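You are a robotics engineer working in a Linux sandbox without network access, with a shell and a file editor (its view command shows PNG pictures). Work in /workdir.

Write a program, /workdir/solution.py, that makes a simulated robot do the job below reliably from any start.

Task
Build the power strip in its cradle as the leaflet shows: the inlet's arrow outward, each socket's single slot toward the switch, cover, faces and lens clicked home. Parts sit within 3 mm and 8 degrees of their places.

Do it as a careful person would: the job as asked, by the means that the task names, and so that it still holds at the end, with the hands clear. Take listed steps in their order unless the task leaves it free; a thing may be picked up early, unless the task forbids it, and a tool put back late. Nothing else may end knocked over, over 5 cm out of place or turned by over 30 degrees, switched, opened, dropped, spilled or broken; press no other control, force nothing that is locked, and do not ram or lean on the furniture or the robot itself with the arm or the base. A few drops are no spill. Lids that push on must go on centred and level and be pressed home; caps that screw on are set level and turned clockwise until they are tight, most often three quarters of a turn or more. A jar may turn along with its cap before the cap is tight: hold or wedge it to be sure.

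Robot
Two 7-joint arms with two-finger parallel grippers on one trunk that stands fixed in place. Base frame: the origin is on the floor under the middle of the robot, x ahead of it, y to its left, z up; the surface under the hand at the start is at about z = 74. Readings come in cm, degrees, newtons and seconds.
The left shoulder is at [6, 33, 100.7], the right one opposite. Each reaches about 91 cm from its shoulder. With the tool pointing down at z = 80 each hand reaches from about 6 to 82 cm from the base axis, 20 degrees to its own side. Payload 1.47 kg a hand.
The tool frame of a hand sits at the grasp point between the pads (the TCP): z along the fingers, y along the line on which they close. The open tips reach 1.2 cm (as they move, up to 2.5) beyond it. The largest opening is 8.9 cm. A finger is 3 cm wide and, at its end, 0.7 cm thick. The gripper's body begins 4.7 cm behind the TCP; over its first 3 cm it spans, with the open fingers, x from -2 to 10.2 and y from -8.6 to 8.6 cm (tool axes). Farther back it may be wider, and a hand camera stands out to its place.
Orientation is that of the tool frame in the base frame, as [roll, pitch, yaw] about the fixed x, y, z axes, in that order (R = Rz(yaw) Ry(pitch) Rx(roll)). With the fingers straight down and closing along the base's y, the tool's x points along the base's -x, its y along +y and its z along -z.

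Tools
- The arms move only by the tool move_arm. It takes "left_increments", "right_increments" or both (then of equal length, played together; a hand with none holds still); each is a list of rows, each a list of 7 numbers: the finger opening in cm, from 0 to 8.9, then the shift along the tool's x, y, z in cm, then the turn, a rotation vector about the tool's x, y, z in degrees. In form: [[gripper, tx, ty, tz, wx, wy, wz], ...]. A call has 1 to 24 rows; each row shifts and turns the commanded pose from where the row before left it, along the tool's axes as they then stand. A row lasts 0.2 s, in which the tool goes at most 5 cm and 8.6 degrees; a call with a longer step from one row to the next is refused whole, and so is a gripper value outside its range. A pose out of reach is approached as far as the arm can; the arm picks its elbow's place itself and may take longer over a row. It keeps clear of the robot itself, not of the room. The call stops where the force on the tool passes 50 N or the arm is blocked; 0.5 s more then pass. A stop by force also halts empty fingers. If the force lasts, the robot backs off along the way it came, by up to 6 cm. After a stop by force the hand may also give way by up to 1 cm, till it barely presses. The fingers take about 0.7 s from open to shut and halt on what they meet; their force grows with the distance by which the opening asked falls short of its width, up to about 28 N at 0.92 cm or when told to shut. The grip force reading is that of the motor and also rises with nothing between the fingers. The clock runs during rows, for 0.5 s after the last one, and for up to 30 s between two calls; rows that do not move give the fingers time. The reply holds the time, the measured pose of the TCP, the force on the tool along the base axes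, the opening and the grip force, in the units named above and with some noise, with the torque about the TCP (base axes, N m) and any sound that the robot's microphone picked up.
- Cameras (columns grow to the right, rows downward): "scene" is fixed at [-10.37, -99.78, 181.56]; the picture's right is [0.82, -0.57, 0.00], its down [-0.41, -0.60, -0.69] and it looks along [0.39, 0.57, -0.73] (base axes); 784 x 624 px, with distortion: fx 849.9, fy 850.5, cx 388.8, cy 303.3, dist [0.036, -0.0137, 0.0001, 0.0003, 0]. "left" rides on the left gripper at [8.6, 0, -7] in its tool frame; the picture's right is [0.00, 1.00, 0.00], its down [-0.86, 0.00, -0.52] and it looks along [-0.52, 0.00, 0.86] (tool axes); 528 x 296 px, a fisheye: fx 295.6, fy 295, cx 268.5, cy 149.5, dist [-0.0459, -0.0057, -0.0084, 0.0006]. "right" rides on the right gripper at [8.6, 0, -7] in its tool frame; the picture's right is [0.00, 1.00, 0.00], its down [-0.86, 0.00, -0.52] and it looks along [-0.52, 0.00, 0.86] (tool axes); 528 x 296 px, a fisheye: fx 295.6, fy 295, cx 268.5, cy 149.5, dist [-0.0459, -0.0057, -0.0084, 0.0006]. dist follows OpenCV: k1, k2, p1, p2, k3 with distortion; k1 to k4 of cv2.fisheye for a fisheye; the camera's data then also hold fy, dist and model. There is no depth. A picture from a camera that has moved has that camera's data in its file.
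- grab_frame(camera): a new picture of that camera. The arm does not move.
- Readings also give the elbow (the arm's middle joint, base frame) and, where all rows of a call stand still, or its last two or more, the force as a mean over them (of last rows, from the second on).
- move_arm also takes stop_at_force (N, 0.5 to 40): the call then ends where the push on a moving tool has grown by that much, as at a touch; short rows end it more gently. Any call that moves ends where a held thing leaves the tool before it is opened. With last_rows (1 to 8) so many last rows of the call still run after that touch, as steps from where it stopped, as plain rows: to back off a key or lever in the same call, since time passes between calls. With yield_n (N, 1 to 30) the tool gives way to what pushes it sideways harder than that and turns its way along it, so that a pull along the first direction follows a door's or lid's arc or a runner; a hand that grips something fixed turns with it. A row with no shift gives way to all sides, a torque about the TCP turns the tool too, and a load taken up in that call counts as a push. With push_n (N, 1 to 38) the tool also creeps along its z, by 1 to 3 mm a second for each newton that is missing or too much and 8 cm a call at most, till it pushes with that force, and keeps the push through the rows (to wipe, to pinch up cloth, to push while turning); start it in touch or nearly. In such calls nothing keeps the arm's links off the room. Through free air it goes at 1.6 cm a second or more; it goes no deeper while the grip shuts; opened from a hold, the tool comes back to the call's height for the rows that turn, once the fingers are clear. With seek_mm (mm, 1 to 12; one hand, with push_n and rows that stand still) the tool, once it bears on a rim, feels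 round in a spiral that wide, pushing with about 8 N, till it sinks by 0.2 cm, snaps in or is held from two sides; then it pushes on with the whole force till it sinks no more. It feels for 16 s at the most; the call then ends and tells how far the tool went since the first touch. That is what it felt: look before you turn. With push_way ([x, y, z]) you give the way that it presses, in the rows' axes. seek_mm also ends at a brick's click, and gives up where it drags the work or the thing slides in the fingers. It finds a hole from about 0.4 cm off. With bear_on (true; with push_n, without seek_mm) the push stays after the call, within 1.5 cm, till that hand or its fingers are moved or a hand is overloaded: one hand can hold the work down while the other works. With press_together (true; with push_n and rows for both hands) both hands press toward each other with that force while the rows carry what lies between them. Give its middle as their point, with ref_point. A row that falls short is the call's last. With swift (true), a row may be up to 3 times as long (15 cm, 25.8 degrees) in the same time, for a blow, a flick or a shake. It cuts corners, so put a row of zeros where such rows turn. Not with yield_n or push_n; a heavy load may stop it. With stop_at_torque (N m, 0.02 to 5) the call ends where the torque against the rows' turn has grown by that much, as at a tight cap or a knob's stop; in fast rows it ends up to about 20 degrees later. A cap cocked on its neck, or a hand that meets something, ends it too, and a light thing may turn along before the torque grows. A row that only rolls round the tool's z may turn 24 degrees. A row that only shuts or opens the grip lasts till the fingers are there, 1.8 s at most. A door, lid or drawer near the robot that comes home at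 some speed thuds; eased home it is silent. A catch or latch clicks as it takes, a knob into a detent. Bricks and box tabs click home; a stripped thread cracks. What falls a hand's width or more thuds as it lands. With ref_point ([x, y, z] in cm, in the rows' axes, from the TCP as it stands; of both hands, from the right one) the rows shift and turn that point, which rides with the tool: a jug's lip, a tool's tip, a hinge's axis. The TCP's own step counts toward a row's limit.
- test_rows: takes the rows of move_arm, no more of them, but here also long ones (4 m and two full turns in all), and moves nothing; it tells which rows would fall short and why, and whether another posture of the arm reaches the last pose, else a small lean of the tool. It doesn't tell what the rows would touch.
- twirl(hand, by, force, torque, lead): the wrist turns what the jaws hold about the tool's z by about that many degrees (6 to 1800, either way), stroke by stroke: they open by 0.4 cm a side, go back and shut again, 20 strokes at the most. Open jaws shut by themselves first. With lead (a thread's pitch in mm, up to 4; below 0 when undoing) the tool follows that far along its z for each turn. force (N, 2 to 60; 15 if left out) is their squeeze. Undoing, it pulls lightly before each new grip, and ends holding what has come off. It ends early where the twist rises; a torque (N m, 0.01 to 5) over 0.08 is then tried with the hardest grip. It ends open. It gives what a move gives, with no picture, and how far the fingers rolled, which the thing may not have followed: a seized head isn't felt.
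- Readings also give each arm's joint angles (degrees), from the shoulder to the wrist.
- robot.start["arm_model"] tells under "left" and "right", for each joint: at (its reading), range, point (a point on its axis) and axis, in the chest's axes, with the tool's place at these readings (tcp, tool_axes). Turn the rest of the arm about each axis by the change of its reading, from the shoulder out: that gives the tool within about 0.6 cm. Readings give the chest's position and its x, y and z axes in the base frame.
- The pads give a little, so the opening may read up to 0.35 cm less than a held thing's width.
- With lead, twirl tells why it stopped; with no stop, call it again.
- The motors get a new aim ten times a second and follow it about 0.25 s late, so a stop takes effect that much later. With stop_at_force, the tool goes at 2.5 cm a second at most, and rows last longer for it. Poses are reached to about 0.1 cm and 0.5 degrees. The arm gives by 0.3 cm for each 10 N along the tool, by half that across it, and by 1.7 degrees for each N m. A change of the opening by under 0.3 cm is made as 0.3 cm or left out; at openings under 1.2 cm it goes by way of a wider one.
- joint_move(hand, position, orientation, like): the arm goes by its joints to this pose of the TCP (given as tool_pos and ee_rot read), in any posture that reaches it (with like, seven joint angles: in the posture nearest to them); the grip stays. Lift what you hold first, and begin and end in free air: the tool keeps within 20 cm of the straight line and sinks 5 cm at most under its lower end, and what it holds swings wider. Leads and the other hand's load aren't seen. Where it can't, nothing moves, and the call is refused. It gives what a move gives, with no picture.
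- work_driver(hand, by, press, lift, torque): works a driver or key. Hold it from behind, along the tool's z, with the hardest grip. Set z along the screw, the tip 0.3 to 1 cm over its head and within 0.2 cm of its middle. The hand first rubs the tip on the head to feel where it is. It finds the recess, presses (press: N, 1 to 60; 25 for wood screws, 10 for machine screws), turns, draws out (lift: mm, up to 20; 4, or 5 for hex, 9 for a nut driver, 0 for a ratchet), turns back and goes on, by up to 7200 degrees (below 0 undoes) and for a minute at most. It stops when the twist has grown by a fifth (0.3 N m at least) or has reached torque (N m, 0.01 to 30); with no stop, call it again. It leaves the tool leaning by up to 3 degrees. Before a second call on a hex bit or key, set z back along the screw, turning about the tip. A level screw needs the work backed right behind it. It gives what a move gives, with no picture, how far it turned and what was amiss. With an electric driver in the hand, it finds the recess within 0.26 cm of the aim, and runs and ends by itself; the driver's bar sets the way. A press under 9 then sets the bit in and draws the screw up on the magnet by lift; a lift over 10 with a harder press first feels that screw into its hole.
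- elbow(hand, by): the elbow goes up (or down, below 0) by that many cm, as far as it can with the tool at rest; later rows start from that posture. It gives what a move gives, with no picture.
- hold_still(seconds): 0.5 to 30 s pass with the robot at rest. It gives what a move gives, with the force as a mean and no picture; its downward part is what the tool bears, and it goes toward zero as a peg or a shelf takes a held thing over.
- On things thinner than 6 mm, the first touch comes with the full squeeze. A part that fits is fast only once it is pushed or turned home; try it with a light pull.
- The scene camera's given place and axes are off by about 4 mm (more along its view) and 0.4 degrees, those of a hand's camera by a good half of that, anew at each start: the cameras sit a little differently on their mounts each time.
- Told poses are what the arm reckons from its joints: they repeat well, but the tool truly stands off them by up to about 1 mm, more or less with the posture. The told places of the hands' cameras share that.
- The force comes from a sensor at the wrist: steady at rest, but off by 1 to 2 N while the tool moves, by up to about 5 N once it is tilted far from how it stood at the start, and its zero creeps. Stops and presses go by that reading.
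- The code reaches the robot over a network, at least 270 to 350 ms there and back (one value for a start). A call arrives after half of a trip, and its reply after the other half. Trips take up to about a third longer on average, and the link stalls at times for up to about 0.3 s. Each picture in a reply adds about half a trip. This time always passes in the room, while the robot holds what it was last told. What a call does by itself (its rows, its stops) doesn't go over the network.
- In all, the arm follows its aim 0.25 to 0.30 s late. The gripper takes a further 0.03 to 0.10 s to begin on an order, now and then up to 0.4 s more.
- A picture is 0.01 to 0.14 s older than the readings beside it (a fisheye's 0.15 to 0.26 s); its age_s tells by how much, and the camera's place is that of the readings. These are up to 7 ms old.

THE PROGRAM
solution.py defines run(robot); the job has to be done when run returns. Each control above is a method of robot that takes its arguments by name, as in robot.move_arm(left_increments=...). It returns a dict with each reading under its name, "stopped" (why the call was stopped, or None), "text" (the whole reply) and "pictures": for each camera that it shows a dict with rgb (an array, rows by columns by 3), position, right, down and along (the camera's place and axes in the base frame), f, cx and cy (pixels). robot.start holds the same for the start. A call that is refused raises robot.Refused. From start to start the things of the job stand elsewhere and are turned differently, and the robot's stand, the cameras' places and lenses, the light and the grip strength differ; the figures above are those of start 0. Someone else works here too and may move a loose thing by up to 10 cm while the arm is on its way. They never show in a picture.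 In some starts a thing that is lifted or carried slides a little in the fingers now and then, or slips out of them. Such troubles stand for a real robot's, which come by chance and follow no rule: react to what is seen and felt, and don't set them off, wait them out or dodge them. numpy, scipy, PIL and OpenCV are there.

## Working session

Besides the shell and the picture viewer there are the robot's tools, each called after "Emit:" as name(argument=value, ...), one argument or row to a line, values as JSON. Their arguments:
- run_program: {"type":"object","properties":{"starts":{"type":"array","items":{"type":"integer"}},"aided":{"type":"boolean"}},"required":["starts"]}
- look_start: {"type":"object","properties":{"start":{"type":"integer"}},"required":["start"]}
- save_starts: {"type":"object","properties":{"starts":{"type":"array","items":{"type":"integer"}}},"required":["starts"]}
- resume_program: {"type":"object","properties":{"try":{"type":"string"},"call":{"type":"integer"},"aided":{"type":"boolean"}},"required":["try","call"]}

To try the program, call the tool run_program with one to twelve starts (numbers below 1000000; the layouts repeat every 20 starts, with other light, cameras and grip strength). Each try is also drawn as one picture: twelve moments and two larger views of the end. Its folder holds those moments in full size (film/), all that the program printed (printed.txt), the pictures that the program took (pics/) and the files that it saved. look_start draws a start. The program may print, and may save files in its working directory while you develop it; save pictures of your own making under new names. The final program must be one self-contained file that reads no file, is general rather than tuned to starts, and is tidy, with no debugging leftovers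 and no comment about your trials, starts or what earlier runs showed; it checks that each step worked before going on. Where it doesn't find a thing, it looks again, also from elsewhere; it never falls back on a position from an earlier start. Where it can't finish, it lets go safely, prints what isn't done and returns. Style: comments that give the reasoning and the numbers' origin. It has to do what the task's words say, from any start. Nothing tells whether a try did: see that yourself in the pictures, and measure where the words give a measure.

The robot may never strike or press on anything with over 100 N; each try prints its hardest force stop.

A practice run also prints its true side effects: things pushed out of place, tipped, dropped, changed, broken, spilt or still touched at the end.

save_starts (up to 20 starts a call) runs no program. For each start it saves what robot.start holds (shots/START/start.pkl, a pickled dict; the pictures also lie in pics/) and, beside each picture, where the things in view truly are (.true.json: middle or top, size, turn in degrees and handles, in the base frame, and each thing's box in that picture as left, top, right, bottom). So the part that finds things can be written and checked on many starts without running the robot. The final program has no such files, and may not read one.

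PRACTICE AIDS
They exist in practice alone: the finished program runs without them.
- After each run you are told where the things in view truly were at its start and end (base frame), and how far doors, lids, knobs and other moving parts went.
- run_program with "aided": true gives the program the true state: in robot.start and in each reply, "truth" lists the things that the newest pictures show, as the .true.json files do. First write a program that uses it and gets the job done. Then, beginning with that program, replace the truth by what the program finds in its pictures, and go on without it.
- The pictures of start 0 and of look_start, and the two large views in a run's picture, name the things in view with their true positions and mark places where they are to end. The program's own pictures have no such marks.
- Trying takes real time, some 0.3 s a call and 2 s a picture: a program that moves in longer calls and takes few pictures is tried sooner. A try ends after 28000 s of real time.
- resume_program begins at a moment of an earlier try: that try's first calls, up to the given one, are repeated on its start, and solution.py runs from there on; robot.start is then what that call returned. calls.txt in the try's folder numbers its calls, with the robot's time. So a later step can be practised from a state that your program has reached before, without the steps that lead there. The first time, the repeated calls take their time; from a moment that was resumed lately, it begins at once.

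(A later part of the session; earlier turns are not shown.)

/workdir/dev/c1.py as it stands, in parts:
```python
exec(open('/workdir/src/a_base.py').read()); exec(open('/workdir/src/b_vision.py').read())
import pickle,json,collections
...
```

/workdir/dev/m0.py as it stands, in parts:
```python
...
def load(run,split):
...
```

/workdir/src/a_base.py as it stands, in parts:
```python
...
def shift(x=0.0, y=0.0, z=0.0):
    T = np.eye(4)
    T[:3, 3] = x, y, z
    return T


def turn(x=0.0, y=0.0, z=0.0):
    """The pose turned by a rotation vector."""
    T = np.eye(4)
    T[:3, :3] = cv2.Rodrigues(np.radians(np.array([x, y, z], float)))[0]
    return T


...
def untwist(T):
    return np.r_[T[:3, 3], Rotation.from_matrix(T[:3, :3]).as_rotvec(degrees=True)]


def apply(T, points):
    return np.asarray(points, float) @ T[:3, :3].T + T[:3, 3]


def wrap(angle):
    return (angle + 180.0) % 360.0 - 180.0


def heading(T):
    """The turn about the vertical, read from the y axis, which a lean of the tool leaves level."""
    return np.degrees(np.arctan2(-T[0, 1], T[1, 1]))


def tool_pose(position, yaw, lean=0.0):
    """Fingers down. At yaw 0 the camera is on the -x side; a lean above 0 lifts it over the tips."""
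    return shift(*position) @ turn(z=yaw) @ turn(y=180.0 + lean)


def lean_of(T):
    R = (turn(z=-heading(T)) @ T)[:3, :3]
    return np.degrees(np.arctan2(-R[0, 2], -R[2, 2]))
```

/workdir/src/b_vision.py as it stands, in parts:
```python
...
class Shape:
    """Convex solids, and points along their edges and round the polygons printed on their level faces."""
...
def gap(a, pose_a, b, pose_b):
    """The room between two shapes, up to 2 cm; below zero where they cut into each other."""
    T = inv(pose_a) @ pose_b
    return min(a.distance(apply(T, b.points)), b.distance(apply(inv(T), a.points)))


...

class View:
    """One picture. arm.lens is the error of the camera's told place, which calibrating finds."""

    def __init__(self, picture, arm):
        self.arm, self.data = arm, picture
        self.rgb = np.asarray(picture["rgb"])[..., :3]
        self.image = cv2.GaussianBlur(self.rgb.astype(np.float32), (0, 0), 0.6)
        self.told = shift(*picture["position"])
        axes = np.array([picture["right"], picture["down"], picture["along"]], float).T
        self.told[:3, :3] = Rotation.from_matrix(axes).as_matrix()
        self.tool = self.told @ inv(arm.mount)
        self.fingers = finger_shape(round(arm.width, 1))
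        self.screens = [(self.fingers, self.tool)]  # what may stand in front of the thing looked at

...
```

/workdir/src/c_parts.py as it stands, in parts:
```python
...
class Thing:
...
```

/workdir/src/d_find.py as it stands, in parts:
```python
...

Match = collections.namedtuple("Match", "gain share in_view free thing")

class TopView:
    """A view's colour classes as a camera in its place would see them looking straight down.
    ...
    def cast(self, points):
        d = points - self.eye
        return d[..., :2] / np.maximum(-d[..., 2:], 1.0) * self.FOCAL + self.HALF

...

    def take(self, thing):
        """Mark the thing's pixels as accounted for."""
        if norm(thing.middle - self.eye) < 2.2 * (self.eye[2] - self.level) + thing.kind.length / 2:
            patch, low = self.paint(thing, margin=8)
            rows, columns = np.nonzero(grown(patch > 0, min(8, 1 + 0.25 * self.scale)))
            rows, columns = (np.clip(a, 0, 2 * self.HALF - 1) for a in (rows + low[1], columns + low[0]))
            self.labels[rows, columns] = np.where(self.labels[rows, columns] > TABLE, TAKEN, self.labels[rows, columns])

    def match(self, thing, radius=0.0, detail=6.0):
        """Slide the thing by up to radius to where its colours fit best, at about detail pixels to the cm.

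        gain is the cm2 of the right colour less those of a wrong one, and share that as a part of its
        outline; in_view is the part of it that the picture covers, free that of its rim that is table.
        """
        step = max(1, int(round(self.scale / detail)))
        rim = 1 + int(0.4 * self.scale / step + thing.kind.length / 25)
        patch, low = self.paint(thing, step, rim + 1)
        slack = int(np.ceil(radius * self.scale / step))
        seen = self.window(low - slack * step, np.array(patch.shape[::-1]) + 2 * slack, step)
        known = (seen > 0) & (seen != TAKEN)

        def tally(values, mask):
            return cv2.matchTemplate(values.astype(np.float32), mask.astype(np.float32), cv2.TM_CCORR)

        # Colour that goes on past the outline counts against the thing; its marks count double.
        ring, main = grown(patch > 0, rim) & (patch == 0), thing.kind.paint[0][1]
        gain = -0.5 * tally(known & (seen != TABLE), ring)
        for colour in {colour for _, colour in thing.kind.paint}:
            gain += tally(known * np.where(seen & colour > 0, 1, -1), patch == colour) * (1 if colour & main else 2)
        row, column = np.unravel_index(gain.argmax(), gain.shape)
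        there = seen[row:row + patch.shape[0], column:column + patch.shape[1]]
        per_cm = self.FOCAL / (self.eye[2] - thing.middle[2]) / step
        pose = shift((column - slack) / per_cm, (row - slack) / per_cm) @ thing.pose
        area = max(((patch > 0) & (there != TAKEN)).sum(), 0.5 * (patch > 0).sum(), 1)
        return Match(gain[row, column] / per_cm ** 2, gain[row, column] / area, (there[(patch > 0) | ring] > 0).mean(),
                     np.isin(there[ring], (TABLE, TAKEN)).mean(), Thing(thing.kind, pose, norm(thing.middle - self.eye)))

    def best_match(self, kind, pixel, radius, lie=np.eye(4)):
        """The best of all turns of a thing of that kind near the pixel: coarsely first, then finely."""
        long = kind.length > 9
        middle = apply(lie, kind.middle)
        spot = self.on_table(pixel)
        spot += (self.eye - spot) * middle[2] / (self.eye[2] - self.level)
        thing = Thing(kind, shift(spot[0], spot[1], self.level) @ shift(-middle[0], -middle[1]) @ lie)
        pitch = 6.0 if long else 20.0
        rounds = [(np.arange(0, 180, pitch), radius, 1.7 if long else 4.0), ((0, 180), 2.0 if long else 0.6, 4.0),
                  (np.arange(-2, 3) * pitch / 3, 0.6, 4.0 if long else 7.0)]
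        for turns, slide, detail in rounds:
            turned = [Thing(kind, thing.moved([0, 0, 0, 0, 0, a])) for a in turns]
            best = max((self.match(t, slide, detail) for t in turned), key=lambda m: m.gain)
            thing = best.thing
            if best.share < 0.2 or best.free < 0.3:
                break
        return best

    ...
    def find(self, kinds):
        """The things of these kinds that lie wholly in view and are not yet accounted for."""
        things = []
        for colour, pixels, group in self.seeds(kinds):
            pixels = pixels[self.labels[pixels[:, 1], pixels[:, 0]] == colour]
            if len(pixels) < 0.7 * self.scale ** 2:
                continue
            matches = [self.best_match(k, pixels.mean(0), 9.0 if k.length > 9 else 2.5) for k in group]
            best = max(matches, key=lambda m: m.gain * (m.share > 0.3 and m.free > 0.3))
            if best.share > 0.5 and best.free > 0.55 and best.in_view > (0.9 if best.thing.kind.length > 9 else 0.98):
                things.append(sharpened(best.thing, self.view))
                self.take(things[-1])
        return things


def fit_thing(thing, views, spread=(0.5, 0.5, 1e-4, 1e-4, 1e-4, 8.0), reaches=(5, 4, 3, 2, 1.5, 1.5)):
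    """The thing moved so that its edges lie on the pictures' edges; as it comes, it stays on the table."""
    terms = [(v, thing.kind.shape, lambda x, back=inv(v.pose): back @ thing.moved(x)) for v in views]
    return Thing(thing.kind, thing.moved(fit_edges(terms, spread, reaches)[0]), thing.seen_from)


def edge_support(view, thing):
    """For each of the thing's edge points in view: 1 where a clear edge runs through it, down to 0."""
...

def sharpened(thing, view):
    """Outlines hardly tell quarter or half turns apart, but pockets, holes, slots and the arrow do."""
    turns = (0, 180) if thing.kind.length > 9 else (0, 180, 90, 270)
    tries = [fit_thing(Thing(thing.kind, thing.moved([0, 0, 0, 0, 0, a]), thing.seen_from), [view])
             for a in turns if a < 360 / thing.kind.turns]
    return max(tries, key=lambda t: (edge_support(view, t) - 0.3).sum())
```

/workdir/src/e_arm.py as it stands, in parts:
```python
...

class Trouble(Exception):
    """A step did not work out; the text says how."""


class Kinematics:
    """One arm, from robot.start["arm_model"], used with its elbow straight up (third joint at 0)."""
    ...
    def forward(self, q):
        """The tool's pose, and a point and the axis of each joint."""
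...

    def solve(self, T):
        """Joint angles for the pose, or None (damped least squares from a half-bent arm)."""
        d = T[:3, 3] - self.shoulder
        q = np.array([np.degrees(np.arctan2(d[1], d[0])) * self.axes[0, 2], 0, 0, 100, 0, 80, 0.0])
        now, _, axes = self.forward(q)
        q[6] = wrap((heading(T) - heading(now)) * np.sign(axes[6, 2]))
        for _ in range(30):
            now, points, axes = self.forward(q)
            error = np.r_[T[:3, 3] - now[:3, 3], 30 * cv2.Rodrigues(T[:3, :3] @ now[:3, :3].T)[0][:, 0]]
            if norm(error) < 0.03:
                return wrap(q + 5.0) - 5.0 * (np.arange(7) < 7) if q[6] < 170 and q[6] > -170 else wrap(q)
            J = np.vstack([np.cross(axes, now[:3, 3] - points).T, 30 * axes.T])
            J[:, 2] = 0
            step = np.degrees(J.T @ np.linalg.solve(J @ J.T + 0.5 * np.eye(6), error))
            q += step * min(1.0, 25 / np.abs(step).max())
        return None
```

View /tmp/a.png

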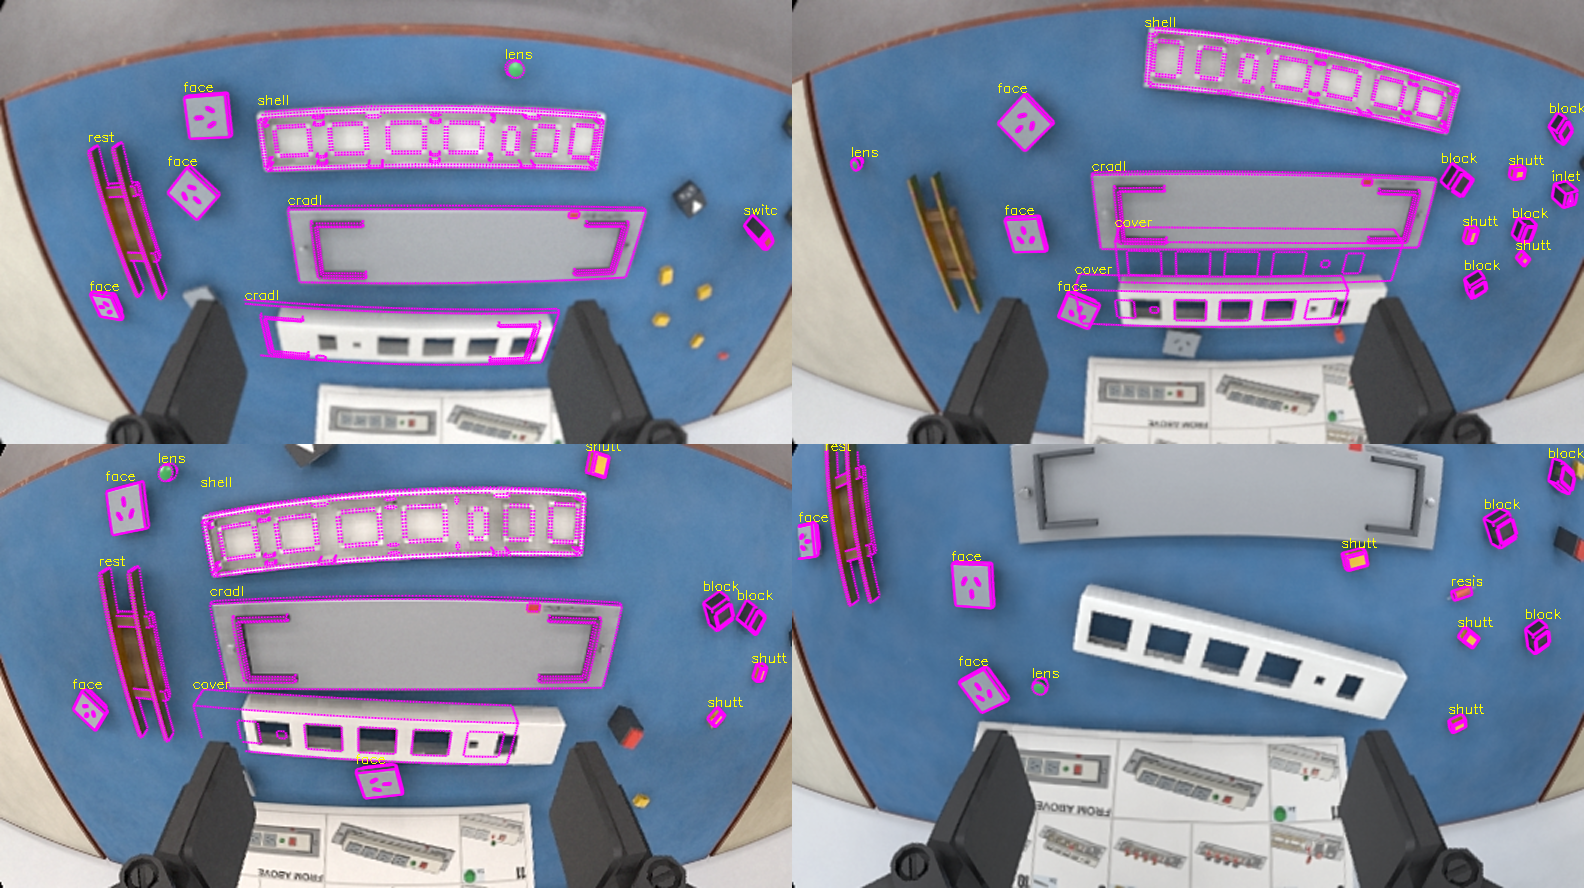

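```bash
cd /workdir; python3 - <<'E'
s=open('/workdir/src/d_find.py').read()
s=s.replace("((0, 180), 2.0 if long else 0.6, 4.0)","((0, 180), 7.0 if long else 0.6, 4.0)")
s=s.replace("* (1 if colour & main else 2)","* (1 if colour & (main | TABLE) else 2)")
s=s.replace('''            if best.share > 0.5 and best.free > 0.55 and best.in_view > (0.9 if best.thing.kind.length > 9 else 0.98):
                things.append(sharpened(best.thing, self.view))
                self.take(things[-1])
''','''            share, in_view = (0.6, 0.92) if best.thing.kind.length > 9 else (0.5, 0.98)
            if best.share > share and best.in_view > in_view and best.free > 0.55:
                thing = sharpened(best.thing, self.view)
                if shows(self.view, thing):
                    things.append(thing)
                    self.take(thing)
''')
s=s.replace('''def sharpened(''','''def shows(view, thing):
    """Whether the picture has the thing's edges: a true fit scores 0.5 to 0.9, a false one under 0.3."""
    support = edge_support(view, thing)
    return len(support) > 12 and support.mean() > 0.38


def sharpened(''')
open('/workdir/src/d_find.py','w').write(s)

s=open('/workdir/src/e_arm.py').read()
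a=s.index("    def solve(")
s=s[:a]+'''    def azimuth(self, T):
        d = T[:3, 3] - self.shoulder
        return np.degrees(np.arctan2(d[1], d[0]))

    def solve(self, T):
        """Joint angles for the pose, or None (damped least squares from a half-bent arm)."""
        q = np.array([self.azimuth(T) * self.axes[0, 2], 0, 0, 100, 0, 80, 0.0])
        now, _, axes = self.forward(q)
        q[6] = wrap((heading(T) - heading(now)) * np.sign(axes[6, 2]))
        for _ in range(20):
            now, points, axes = self.forward(q)
            error = np.r_[T[:3, 3] - now[:3, 3], 30 * cv2.Rodrigues(T[:3, :3] @ now[:3, :3].T)[0][:, 0]]
            if norm(error) < 0.05:
                return wrap(q)
            J = np.vstack([np.cross(axes, now[:3, 3] - points).T, 30 * axes.T])
            J[:, 2] = 0
            step = np.degrees(J.T @ np.linalg.solve(J @ J.T + 0.5 * np.eye(6), error))
            q += step * min(1.0, 25 / np.abs(step).max())
        return None

    def reaches(self, T, spare=12.0):
        """Whether all joints stay that many degrees inside their range; the elbow is straight at 157."""
        q = self.solve(T)
        return (q is not None and q[3] < 152 - spare
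                and ((q > self.limits[:, 0] + spare) & (q < self.limits[:, 1] - spare)).all())


def reading_pose(reply, hand):
    T = shift(*reply[hand + "_tool_pos"])
    T[:3, :3] = Rotation.from_euler("xyz", reply[hand + "_ee_rot"], degrees=True).as_matrix()
    return T


def between(a, b, step=4.8):
    """Poses from a to b on a straight line, in steps that one row can take."""
    move, rotation = b[:3, 3] - a[:3, 3], untwist(inv(a) @ b)[3:]
    n = int(max(norm(move) / step, norm(rotation) / 8.2)) + 1
    return [shift(*(move * i / n)) @ a @ turn(*(rotation * i / n)) for i in range(1, n + 1)]


class Arm:
    def __init__(self, robot, hand):
        self.robot, self.hand = robot, hand
        self.side = 1 if hand == "left" else -1
        self.kinematics = Kinematics(robot.start, hand)
        self.lens = np.zeros(6)
        self.load = None  # (thing, its pose in the tool's frame) while the fingers hold it
        self.read(robot.start)
        self.aim, self.opening = self.pose, min(self.width, OPEN)
        self.mount = inv(self.pose) @ told_pose(robot.start["pictures"][hand])

    def read(self, reply):
        self.reply, self.pose = reply, reading_pose(reply, self.hand)
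        self.width = reply[self.hand + "_gripper_width"]
        self.force = np.array(reply[self.hand + "_wrist_force"], float)
        self.joints = np.array(reply[self.hand + "_joint angles"], float)

    def look(self):
        return View(self.robot.grab_frame(camera=self.hand)["pictures"][self.hand], self)

    def play(self, poses, **options):
        """Send the tool through the poses, one row each. Gives the reason if it was stopped."""
        steps = [untwist(inv(a) @ b) for a, b in zip([self.aim] + poses, poses)]
        for first in range(0, len(steps), 24):
            rows = [[float(v) for v in (self.opening, *step)] for step in steps[first:first + 24]]
            self.read(self.robot.move_arm(**{self.hand + "_increments": rows}, **options))
            self.aim = poses[first + len(rows) - 1]
            dbg_move(self, rows, options)  #D
            off = untwist(inv(self.aim) @ self.pose)
            if self.reply["stopped"] or "push_n" in options or norm(off[:3]) > 0.6 or norm(off[3:]) > 3:
                self.aim = self.pose
                return self.reply["stopped"] or (None if "push_n" in options else "the arm fell short")
        return None

    def go(self, poses, **options):
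        """The same where nothing should be in the way."""
        stopped = self.play(poses, **options)
        if stopped:
            raise Trouble(f"the {self.hand} hand was stopped: {stopped}")

    def rise(self, by):
        self.go(between(self.aim, shift(z=by) @ self.aim, 2.5))

    def grip(self, opening):
        self.opening = float(np.clip(opening, 0.0, OPEN))
        self.play([self.aim])

    def settle(self, T, within=0.05):
        """Take out what the arm is off the pose, sideways and in turn, by its own readings."""
        for _ in range(3):
            off = untwist(self.pose @ inv(T))
            if norm((self.pose - T)[:2, 3]) < within and norm(off[3:]) < 0.35:
                return
            self.aim = self.pose
            self.go(between(self.aim, T))

    def swing(self, T):
        """To the pose by the joints, which also puts the elbow back on top. For an empty hand, high up."""
        angles = Rotation.from_matrix(T[:3, :3]).as_euler("xyz", degrees=True)
        self.read(self.robot.joint_move(hand=self.hand, position=T[:3, 3].tolist(), orientation=angles.tolist(),
                                        like=self.kinematics.solve(T).tolist()))
        dbg("swing", self.hand, self.joints, self.reply["stopped"])  #D
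        self.aim = self.pose

    def course(self, a, b):
        """Poses from a to b along a straight line, turning the way round that the last joint allows.

        That joint is at its stop where the camera faces the shoulder, so the hand's heading is counted
        from there, 0 to 360, and changes evenly.
        """
        azimuth = self.kinematics.azimuth
        round_a, round_b = ((heading(T) - azimuth(T)) % 360 for T in (a, b))
        path = []
        for t in np.linspace(0, 1, int(norm((b - a)[:3, 3]) / 4.5 + abs(round_b - round_a) / 30) + 2)[1:]:
            T = shift(*(a + (b - a) * t)[:3, 3])
            lean = lean_of(a) + (lean_of(b) - lean_of(a)) * t
            T = b if t == 1 else tool_pose(T[:3, 3], azimuth(T) + round_a + (round_b - round_a) * t, lean)
            path += between(path[-1] if path else a, T)
        return path
'''
s=s.replace('''class Trouble(''','''OPEN = 8.9


class Trouble(''')
open('/workdir/src/e_arm.py','w').write(s)

s=open('/workdir/src/b_vision.py').read()
s=s.replace('''        self.told = shift(*picture["position"])
        axes = np.array([picture["right"], picture["down"], picture["along"]], float).T
        self.told[:3, :3] = Rotation.from_matrix(axes).as_matrix()
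''','''        self.told = told_pose(picture)
''')
s=s.replace('''class View:''','''def told_pose(picture):
    T = shift(*picture["position"])
    T[:3, :3] = Rotation.from_matrix(np.array([picture["right"], picture["down"], picture["along"]]).T).as_matrix()
    return T


class View:''')
open('/workdir/src/b_vision.py','w').write(s)
E
cat > src/f_bench.py <<'E'


# --------------------------------------------------------------------------------------------------
# What is known of the table
# --------------------------------------------------------------------------------------------------

class Bench:
    CELL = 0.5
    SPOTS = np.dstack(np.meshgrid(np.arange(0, 125, CELL), np.arange(-100, 100, CELL), indexing="ij"))

    def __init__(self):
        self.level = 74.0  # the task's rough figure, until a touch has measured it
        self.things = []
        self.bare = np.zeros(self.SPOTS.shape[:2], bool)  # where the table top has been seen
        self.stands = []  # tall things that are not of the kit, as shapes in the base frame

    def all_of(self, kind):
        return [t for t in self.things if t.kind is kind]

    def loose(self, kind):
        return [t for t in self.all_of(kind) if t.loose]

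    def note(self, view, afresh=None):
        """Bring the list of things up to date with a picture; afresh is one to be found anew in it."""
        top = TopView(view, self.level)
        uv = top.cast(np.dstack([self.SPOTS, np.full(self.bare.shape, self.level)])).astype(np.float32)
        self.bare |= cv2.remap(top.labels, uv, None, cv2.INTER_NEAREST) == TABLE
        doubted = []
        for thing in sorted(self.things, key=lambda t: t.loose):
            distance, long = norm(thing.middle - top.eye), thing.kind.length > 9
            if thing.loose and top.covers(thing):
                match = top.match(thing)
                if match.in_view > (0.3 if long else 0.9) and match.table > 0.45:
                    self.things.remove(thing)
                    dbg("gone", thing.kind.name, thing.middle, match[:-1])  #D
                    continue
                if not long and match.in_view > 0.99 and (thing is afresh or distance < 0.75 * thing.seen_from):
                    self.things.remove(thing)
                    doubted.append(thing)
                    continue
            top.take(thing)
        # Long things take long to look for, so that is done only while one is missing.
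        kinds = [k for k in (CRADLE, SHELL, COVER, RAIL) if len(self.all_of(k)) < k.count]
        kinds += [RACK] * (RAIL in kinds and not self.all_of(REST))
        for thing in top.find(kinds + list(SMALL_KINDS)):
            self.add(thing, view)
        self.things += [t for t in doubted if t is not afresh and all(norm(t.middle - u.middle) > 2 for u in self.things)]
        dbg_view("note", view, self.things)  #D

    def add(self, thing, view):
        if thing.kind is RACK:
            self.things.append(Thing(REST, thing.pose, thing.seen_from))
            rails = [fit_thing(Thing(RAIL, thing.pose @ T, thing.seen_from), [view]) for T in ON_REST]
            self.things += [rail for rail in rails if shows(view, rail)]
        elif all(norm(thing.middle - t.middle) > 1.2 for t in self.things):
            self.things.append(thing)

    def mark_stands(self):
        """Any large piece of the table that nothing of the kit accounts for is taken for the leaflet's stand.

        It gets the stand's 35 cm of height, and leans away from the robot by 14 degrees (the stand's is 17).
        """
        unknown = np.zeros(self.bare.shape, np.uint8)
        seen = cv2.morphologyEx(self.bare.astype(np.uint8), cv2.MORPH_OPEN, np.ones((5, 5)))
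        cv2.fillConvexPoly(unknown, cv2.convexHull(cv2.findNonZero(seen)), 1)
        unknown[self.bare] = 0
        for thing in self.things:
            foot = apply(thing.pose, np.vstack(thing.kind.shape.solids))[:, :2] - self.SPOTS[0, 0]
            outline = cv2.convexHull((foot[:, ::-1] / self.CELL).round().astype(np.int32))
            cv2.fillConvexPoly(unknown, outline, 0)
            cv2.polylines(unknown, [outline], True, 0, 3)
        count, number = cv2.connectedComponents(cv2.morphologyEx(unknown, cv2.MORPH_OPEN, np.ones((15, 15))))
        self.stands = []
        for n in range(1, count):
            foot = self.SPOTS[number == n]
            hull = ConvexHull(foot)
            lengths = norm(np.diff(foot[hull.simplices], axis=1)[:, 0], axis=1)
            front = hull.equations[np.argmax(-lengths * hull.equations[:, 0])]
            foot = foot[hull.vertices]
            depth = -(foot @ front[:2] + front[2])
            crest = foot - np.maximum(35 * np.tan(np.radians(14)) - depth, 0)[:, None] * front[:2]
            solid = np.vstack([np.insert(foot, 2, self.level, axis=1), np.insert(crest, 2, self.level + 35, axis=1)])
            self.stands.append(Shape([solid], step=1.0))
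            dbg("stand", foot.tolist(), front)  #D

    def room_to_stands(self, shape, pose):
        return min([2.0] + [gap(stand, np.eye(4), shape, pose) for stand in self.stands])

    def room(self, shape, pose, skip=()):
        """How far a shape at that pose is from the nearest thing, up to 2 cm."""
        points = apply(pose, shape.points)
        low = points[points[:, 2] < self.level + 8]  # nothing of the kit stands higher
        near = [t for t in self.things if t not in skip
                and norm(low - t.middle, axis=1).min(initial=99) < 0.75 * t.kind.length + 2]
        return min([self.room_to_stands(shape, pose)] + [gap(t.kind.shape, t.pose, shape, pose) for t in near])
E
python3 - <<'E'
s=open('/workdir/src/d_find.py').read()
s=s.replace('"gain share in_view free thing"','"gain share table in_view free thing"')
s=s.replace('''outline; in_view is the part of it that the picture covers, free that of its rim that is table.''','''outline. in_view is the part of it that the picture covers; table is the part of that, and free the
        part of its rim, where the table shows.''')
s=s.replace('''        return Match(gain[row, column] / per_cm ** 2, gain[row, column] / area, (there[(patch > 0) | ring] > 0).mean(),
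                     np.isin''','''        body = there[(patch > 0) & (patch & TABLE == 0)]
        return Match(gain[row, column] / per_cm ** 2, gain[row, column] / area,
                     (body == TABLE).sum() / max((body > 0).sum(), 1), (there[(patch > 0) | ring] > 0).mean(),
                     np.isin''')
s=s.replace('''    def take(self, thing):
        """Mark the thing's pixels as accounted for."""
        if norm(thing.middle - self.eye) < 2.2 * (self.eye[2] - self.level) + thing.kind.length / 2:
''','''    def covers(self, thing):
        return norm(thing.middle - self.eye) < 2.2 * (self.eye[2] - self.level) + thing.kind.length / 2

    def take(self, thing):
        """Mark the thing's pixels as accounted for."""
        if self.covers(thing):
''')
open('/workdir/src/d_find.py','w').write(s)
E
python3 - <<'E'
import pickle
for s in range(20):
    st=pickle.load(open(f'/workdir/shots/{s}/start.pkl','rb'))
    print(s,st['left_tool_pos'],st['left_ee_rot'],st['right_tool_pos'],st['right_ee_rot'],st['chest position'],st['left_joint angles'][2::4],st['right_joint angles'][2::4])
E
df -h /workdir | tail -1; du -sh runs
```

```text
0 [45.31, 9.62, 102.75] [180.0, 0.0, -180.0] [43.65, -33.71, 106.52] [179.9, 0.0, 180.0] [-0.01, -0.02, 100.7] [3.1, -149.4] [48.8, 154.4]
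1 [44.21, 24.75, 105.79] [180.0, 0.0, 180.0] [44.43, -12.94, 97.99] [180.0, 0.0, -180.0] [-0.02, -0.01, 100.69] [-45.1, -150.8] [-13.2, -150.9]
2 [45.71, 6.94, 102.96] [-179.9, -0.1, 179.9] [48.3, -31.49, 101.23] [180.0, 0.0, 180.0] [0.0, 0.01, 100.69] [4.2, -146.9] [-61.1, -159.2]
3 [43.81, 15.06, 101.55] [180.0, 0.0, -179.9] [43.88, -14.65, 105.42] [180.0, 0.0, 179.9] [0.0, -0.01, 100.72] [-13.3, -152.1] [-49.5, -141.6]
4 [44.03, 14.21, 103.96] [-180.0, 0.0, 180.0] [43.11, -24.99, 108.74] [179.9, 0.0, 179.9] [-0.0, -0.0, 100.7] [-39.2, -145.9] [-53.6, -133.1]
5 [42.1, 31.74, 102.79] [-180.0, 0.0, 180.0] [38.83, -4.71, 105.82] [179.9, 0.0, 180.0] [0.01, 0.03, 100.69] [-47.4, -152.5] [3.7, -139.8]
6 [42.92, 27.35, 101.32] [180.0, 0.0, 179.9] [44.94, -11.05, 105.06] [180.0, 0.0, 180.0] [0.0, -0.01, 100.69] [-18.6, -164.9] [-6.4, -150.0]
7 [45.01, 28.75, 98.79] [180.0, 0.0, 180.0] [46.15, -2.77, 103.41] [180.0, 0.0, 180.0] [-0.02, 0.02, 100.7] [-30.7, -165.2] [10.5, -142.4]
8 [44.15, 13.92, 99.59] [180.0, 0.0, -180.0] [40.35, -22.71, 105.95] [180.0, 0.0, 179.9] [-0.01, 0.0, 100.71] [-12.6, -151.6] [-44.4, -138.8]
9 [38.98, 4.46, 108.76] [180.0, 0.0, -179.9] [40.9, -32.26, 108.71] [-180.0, 0.0, 179.9] [-0.01, -0.01, 100.7] [10.5, -140.3] [-48.1, -129.3]
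10 [37.29, 27.38, 108.67] [-180.0, 0.0, -180.0] [38.66, -6.53, 107.07] [-180.0, 0.0, 179.9] [-0.0, 0.03, 100.69] [-42.2, -134.1] [1.5, -141.1]
11 [44.54, 26.45, 101.28] [-180.0, 0.1, 180.0] [37.34, -11.64, 108.14] [180.0, 0.0, 179.9] [0.01, 0.0, 100.69] [-53.7, -147.4] [-22.0, -138.1]
12 [44.84, 29.06, 104.12] [-180.0, 0.0, -180.0] [43.85, -14.7, 101.76] [-180.0, 0.0, -180.0] [0.02, 0.02, 100.69] [-51.4, -152.1] [-50.9, -141.5]
13 [38.34, 7.96, 107.17] [-180.0, 0.0, 180.0] [44.21, -22.49, 101.63] [-180.0, -0.1, 179.9] [-0.02, -0.01, 100.7] [-1.8, -141.9] [-61.3, -130.1]
14 [43.53, 15.68, 107.31] [-180.0, 0.0, 180.0] [39.56, -24.01, 105.53] [180.0, 0.0, 179.9] [0.01, -0.0, 100.7] [-13.3, -152.6] [-43.5, -138.7]
15 [42.86, 31.9, 105.77] [-179.8, 0.1, -179.9] [45.74, -7.01, 103.98] [-180.0, 0.0, -180.0] [-0.01, 0.01, 100.71] [-40.3, -159.9] [5.2, -146.9]
16 [43.94, 14.59, 105.92] [-180.0, 0.0, -180.0] [41.73, -20.01, 102.37] [180.0, 0.0, -180.0] [-0.0, 0.01, 100.69] [-13.7, -151.7] [-48.6, -138.6]
17 [44.05, 14.1, 101.62] [180.0, 0.0, 179.9] [41.97, -19.52, 104.51] [180.0, 0.1, 179.9] [-0.0, 0.0, 100.7] [-12.8, -151.6] [-48.3, -138.4]
18 [54.96, 31.59, 102.11] [-180.0, 0.0, -179.9] [44.7, -12.04, 105.85] [-180.0, 0.0, 179.9] [-0.01, -0.0, 100.7] [-80.3, -147.0] [-13.6, -149.9]
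19 [43.59, 15.54, 103.06] [180.0, 0.0, 180.0] [43.19, -16.59, 103.97] [-180.0, 0.0, -180.0] [-0.0, 0.01, 100.7] [-13.6, -152.4] [-49.4, -140.3]
/dev/vda        252G  1.6G   80G   2% /
124M	runs
```

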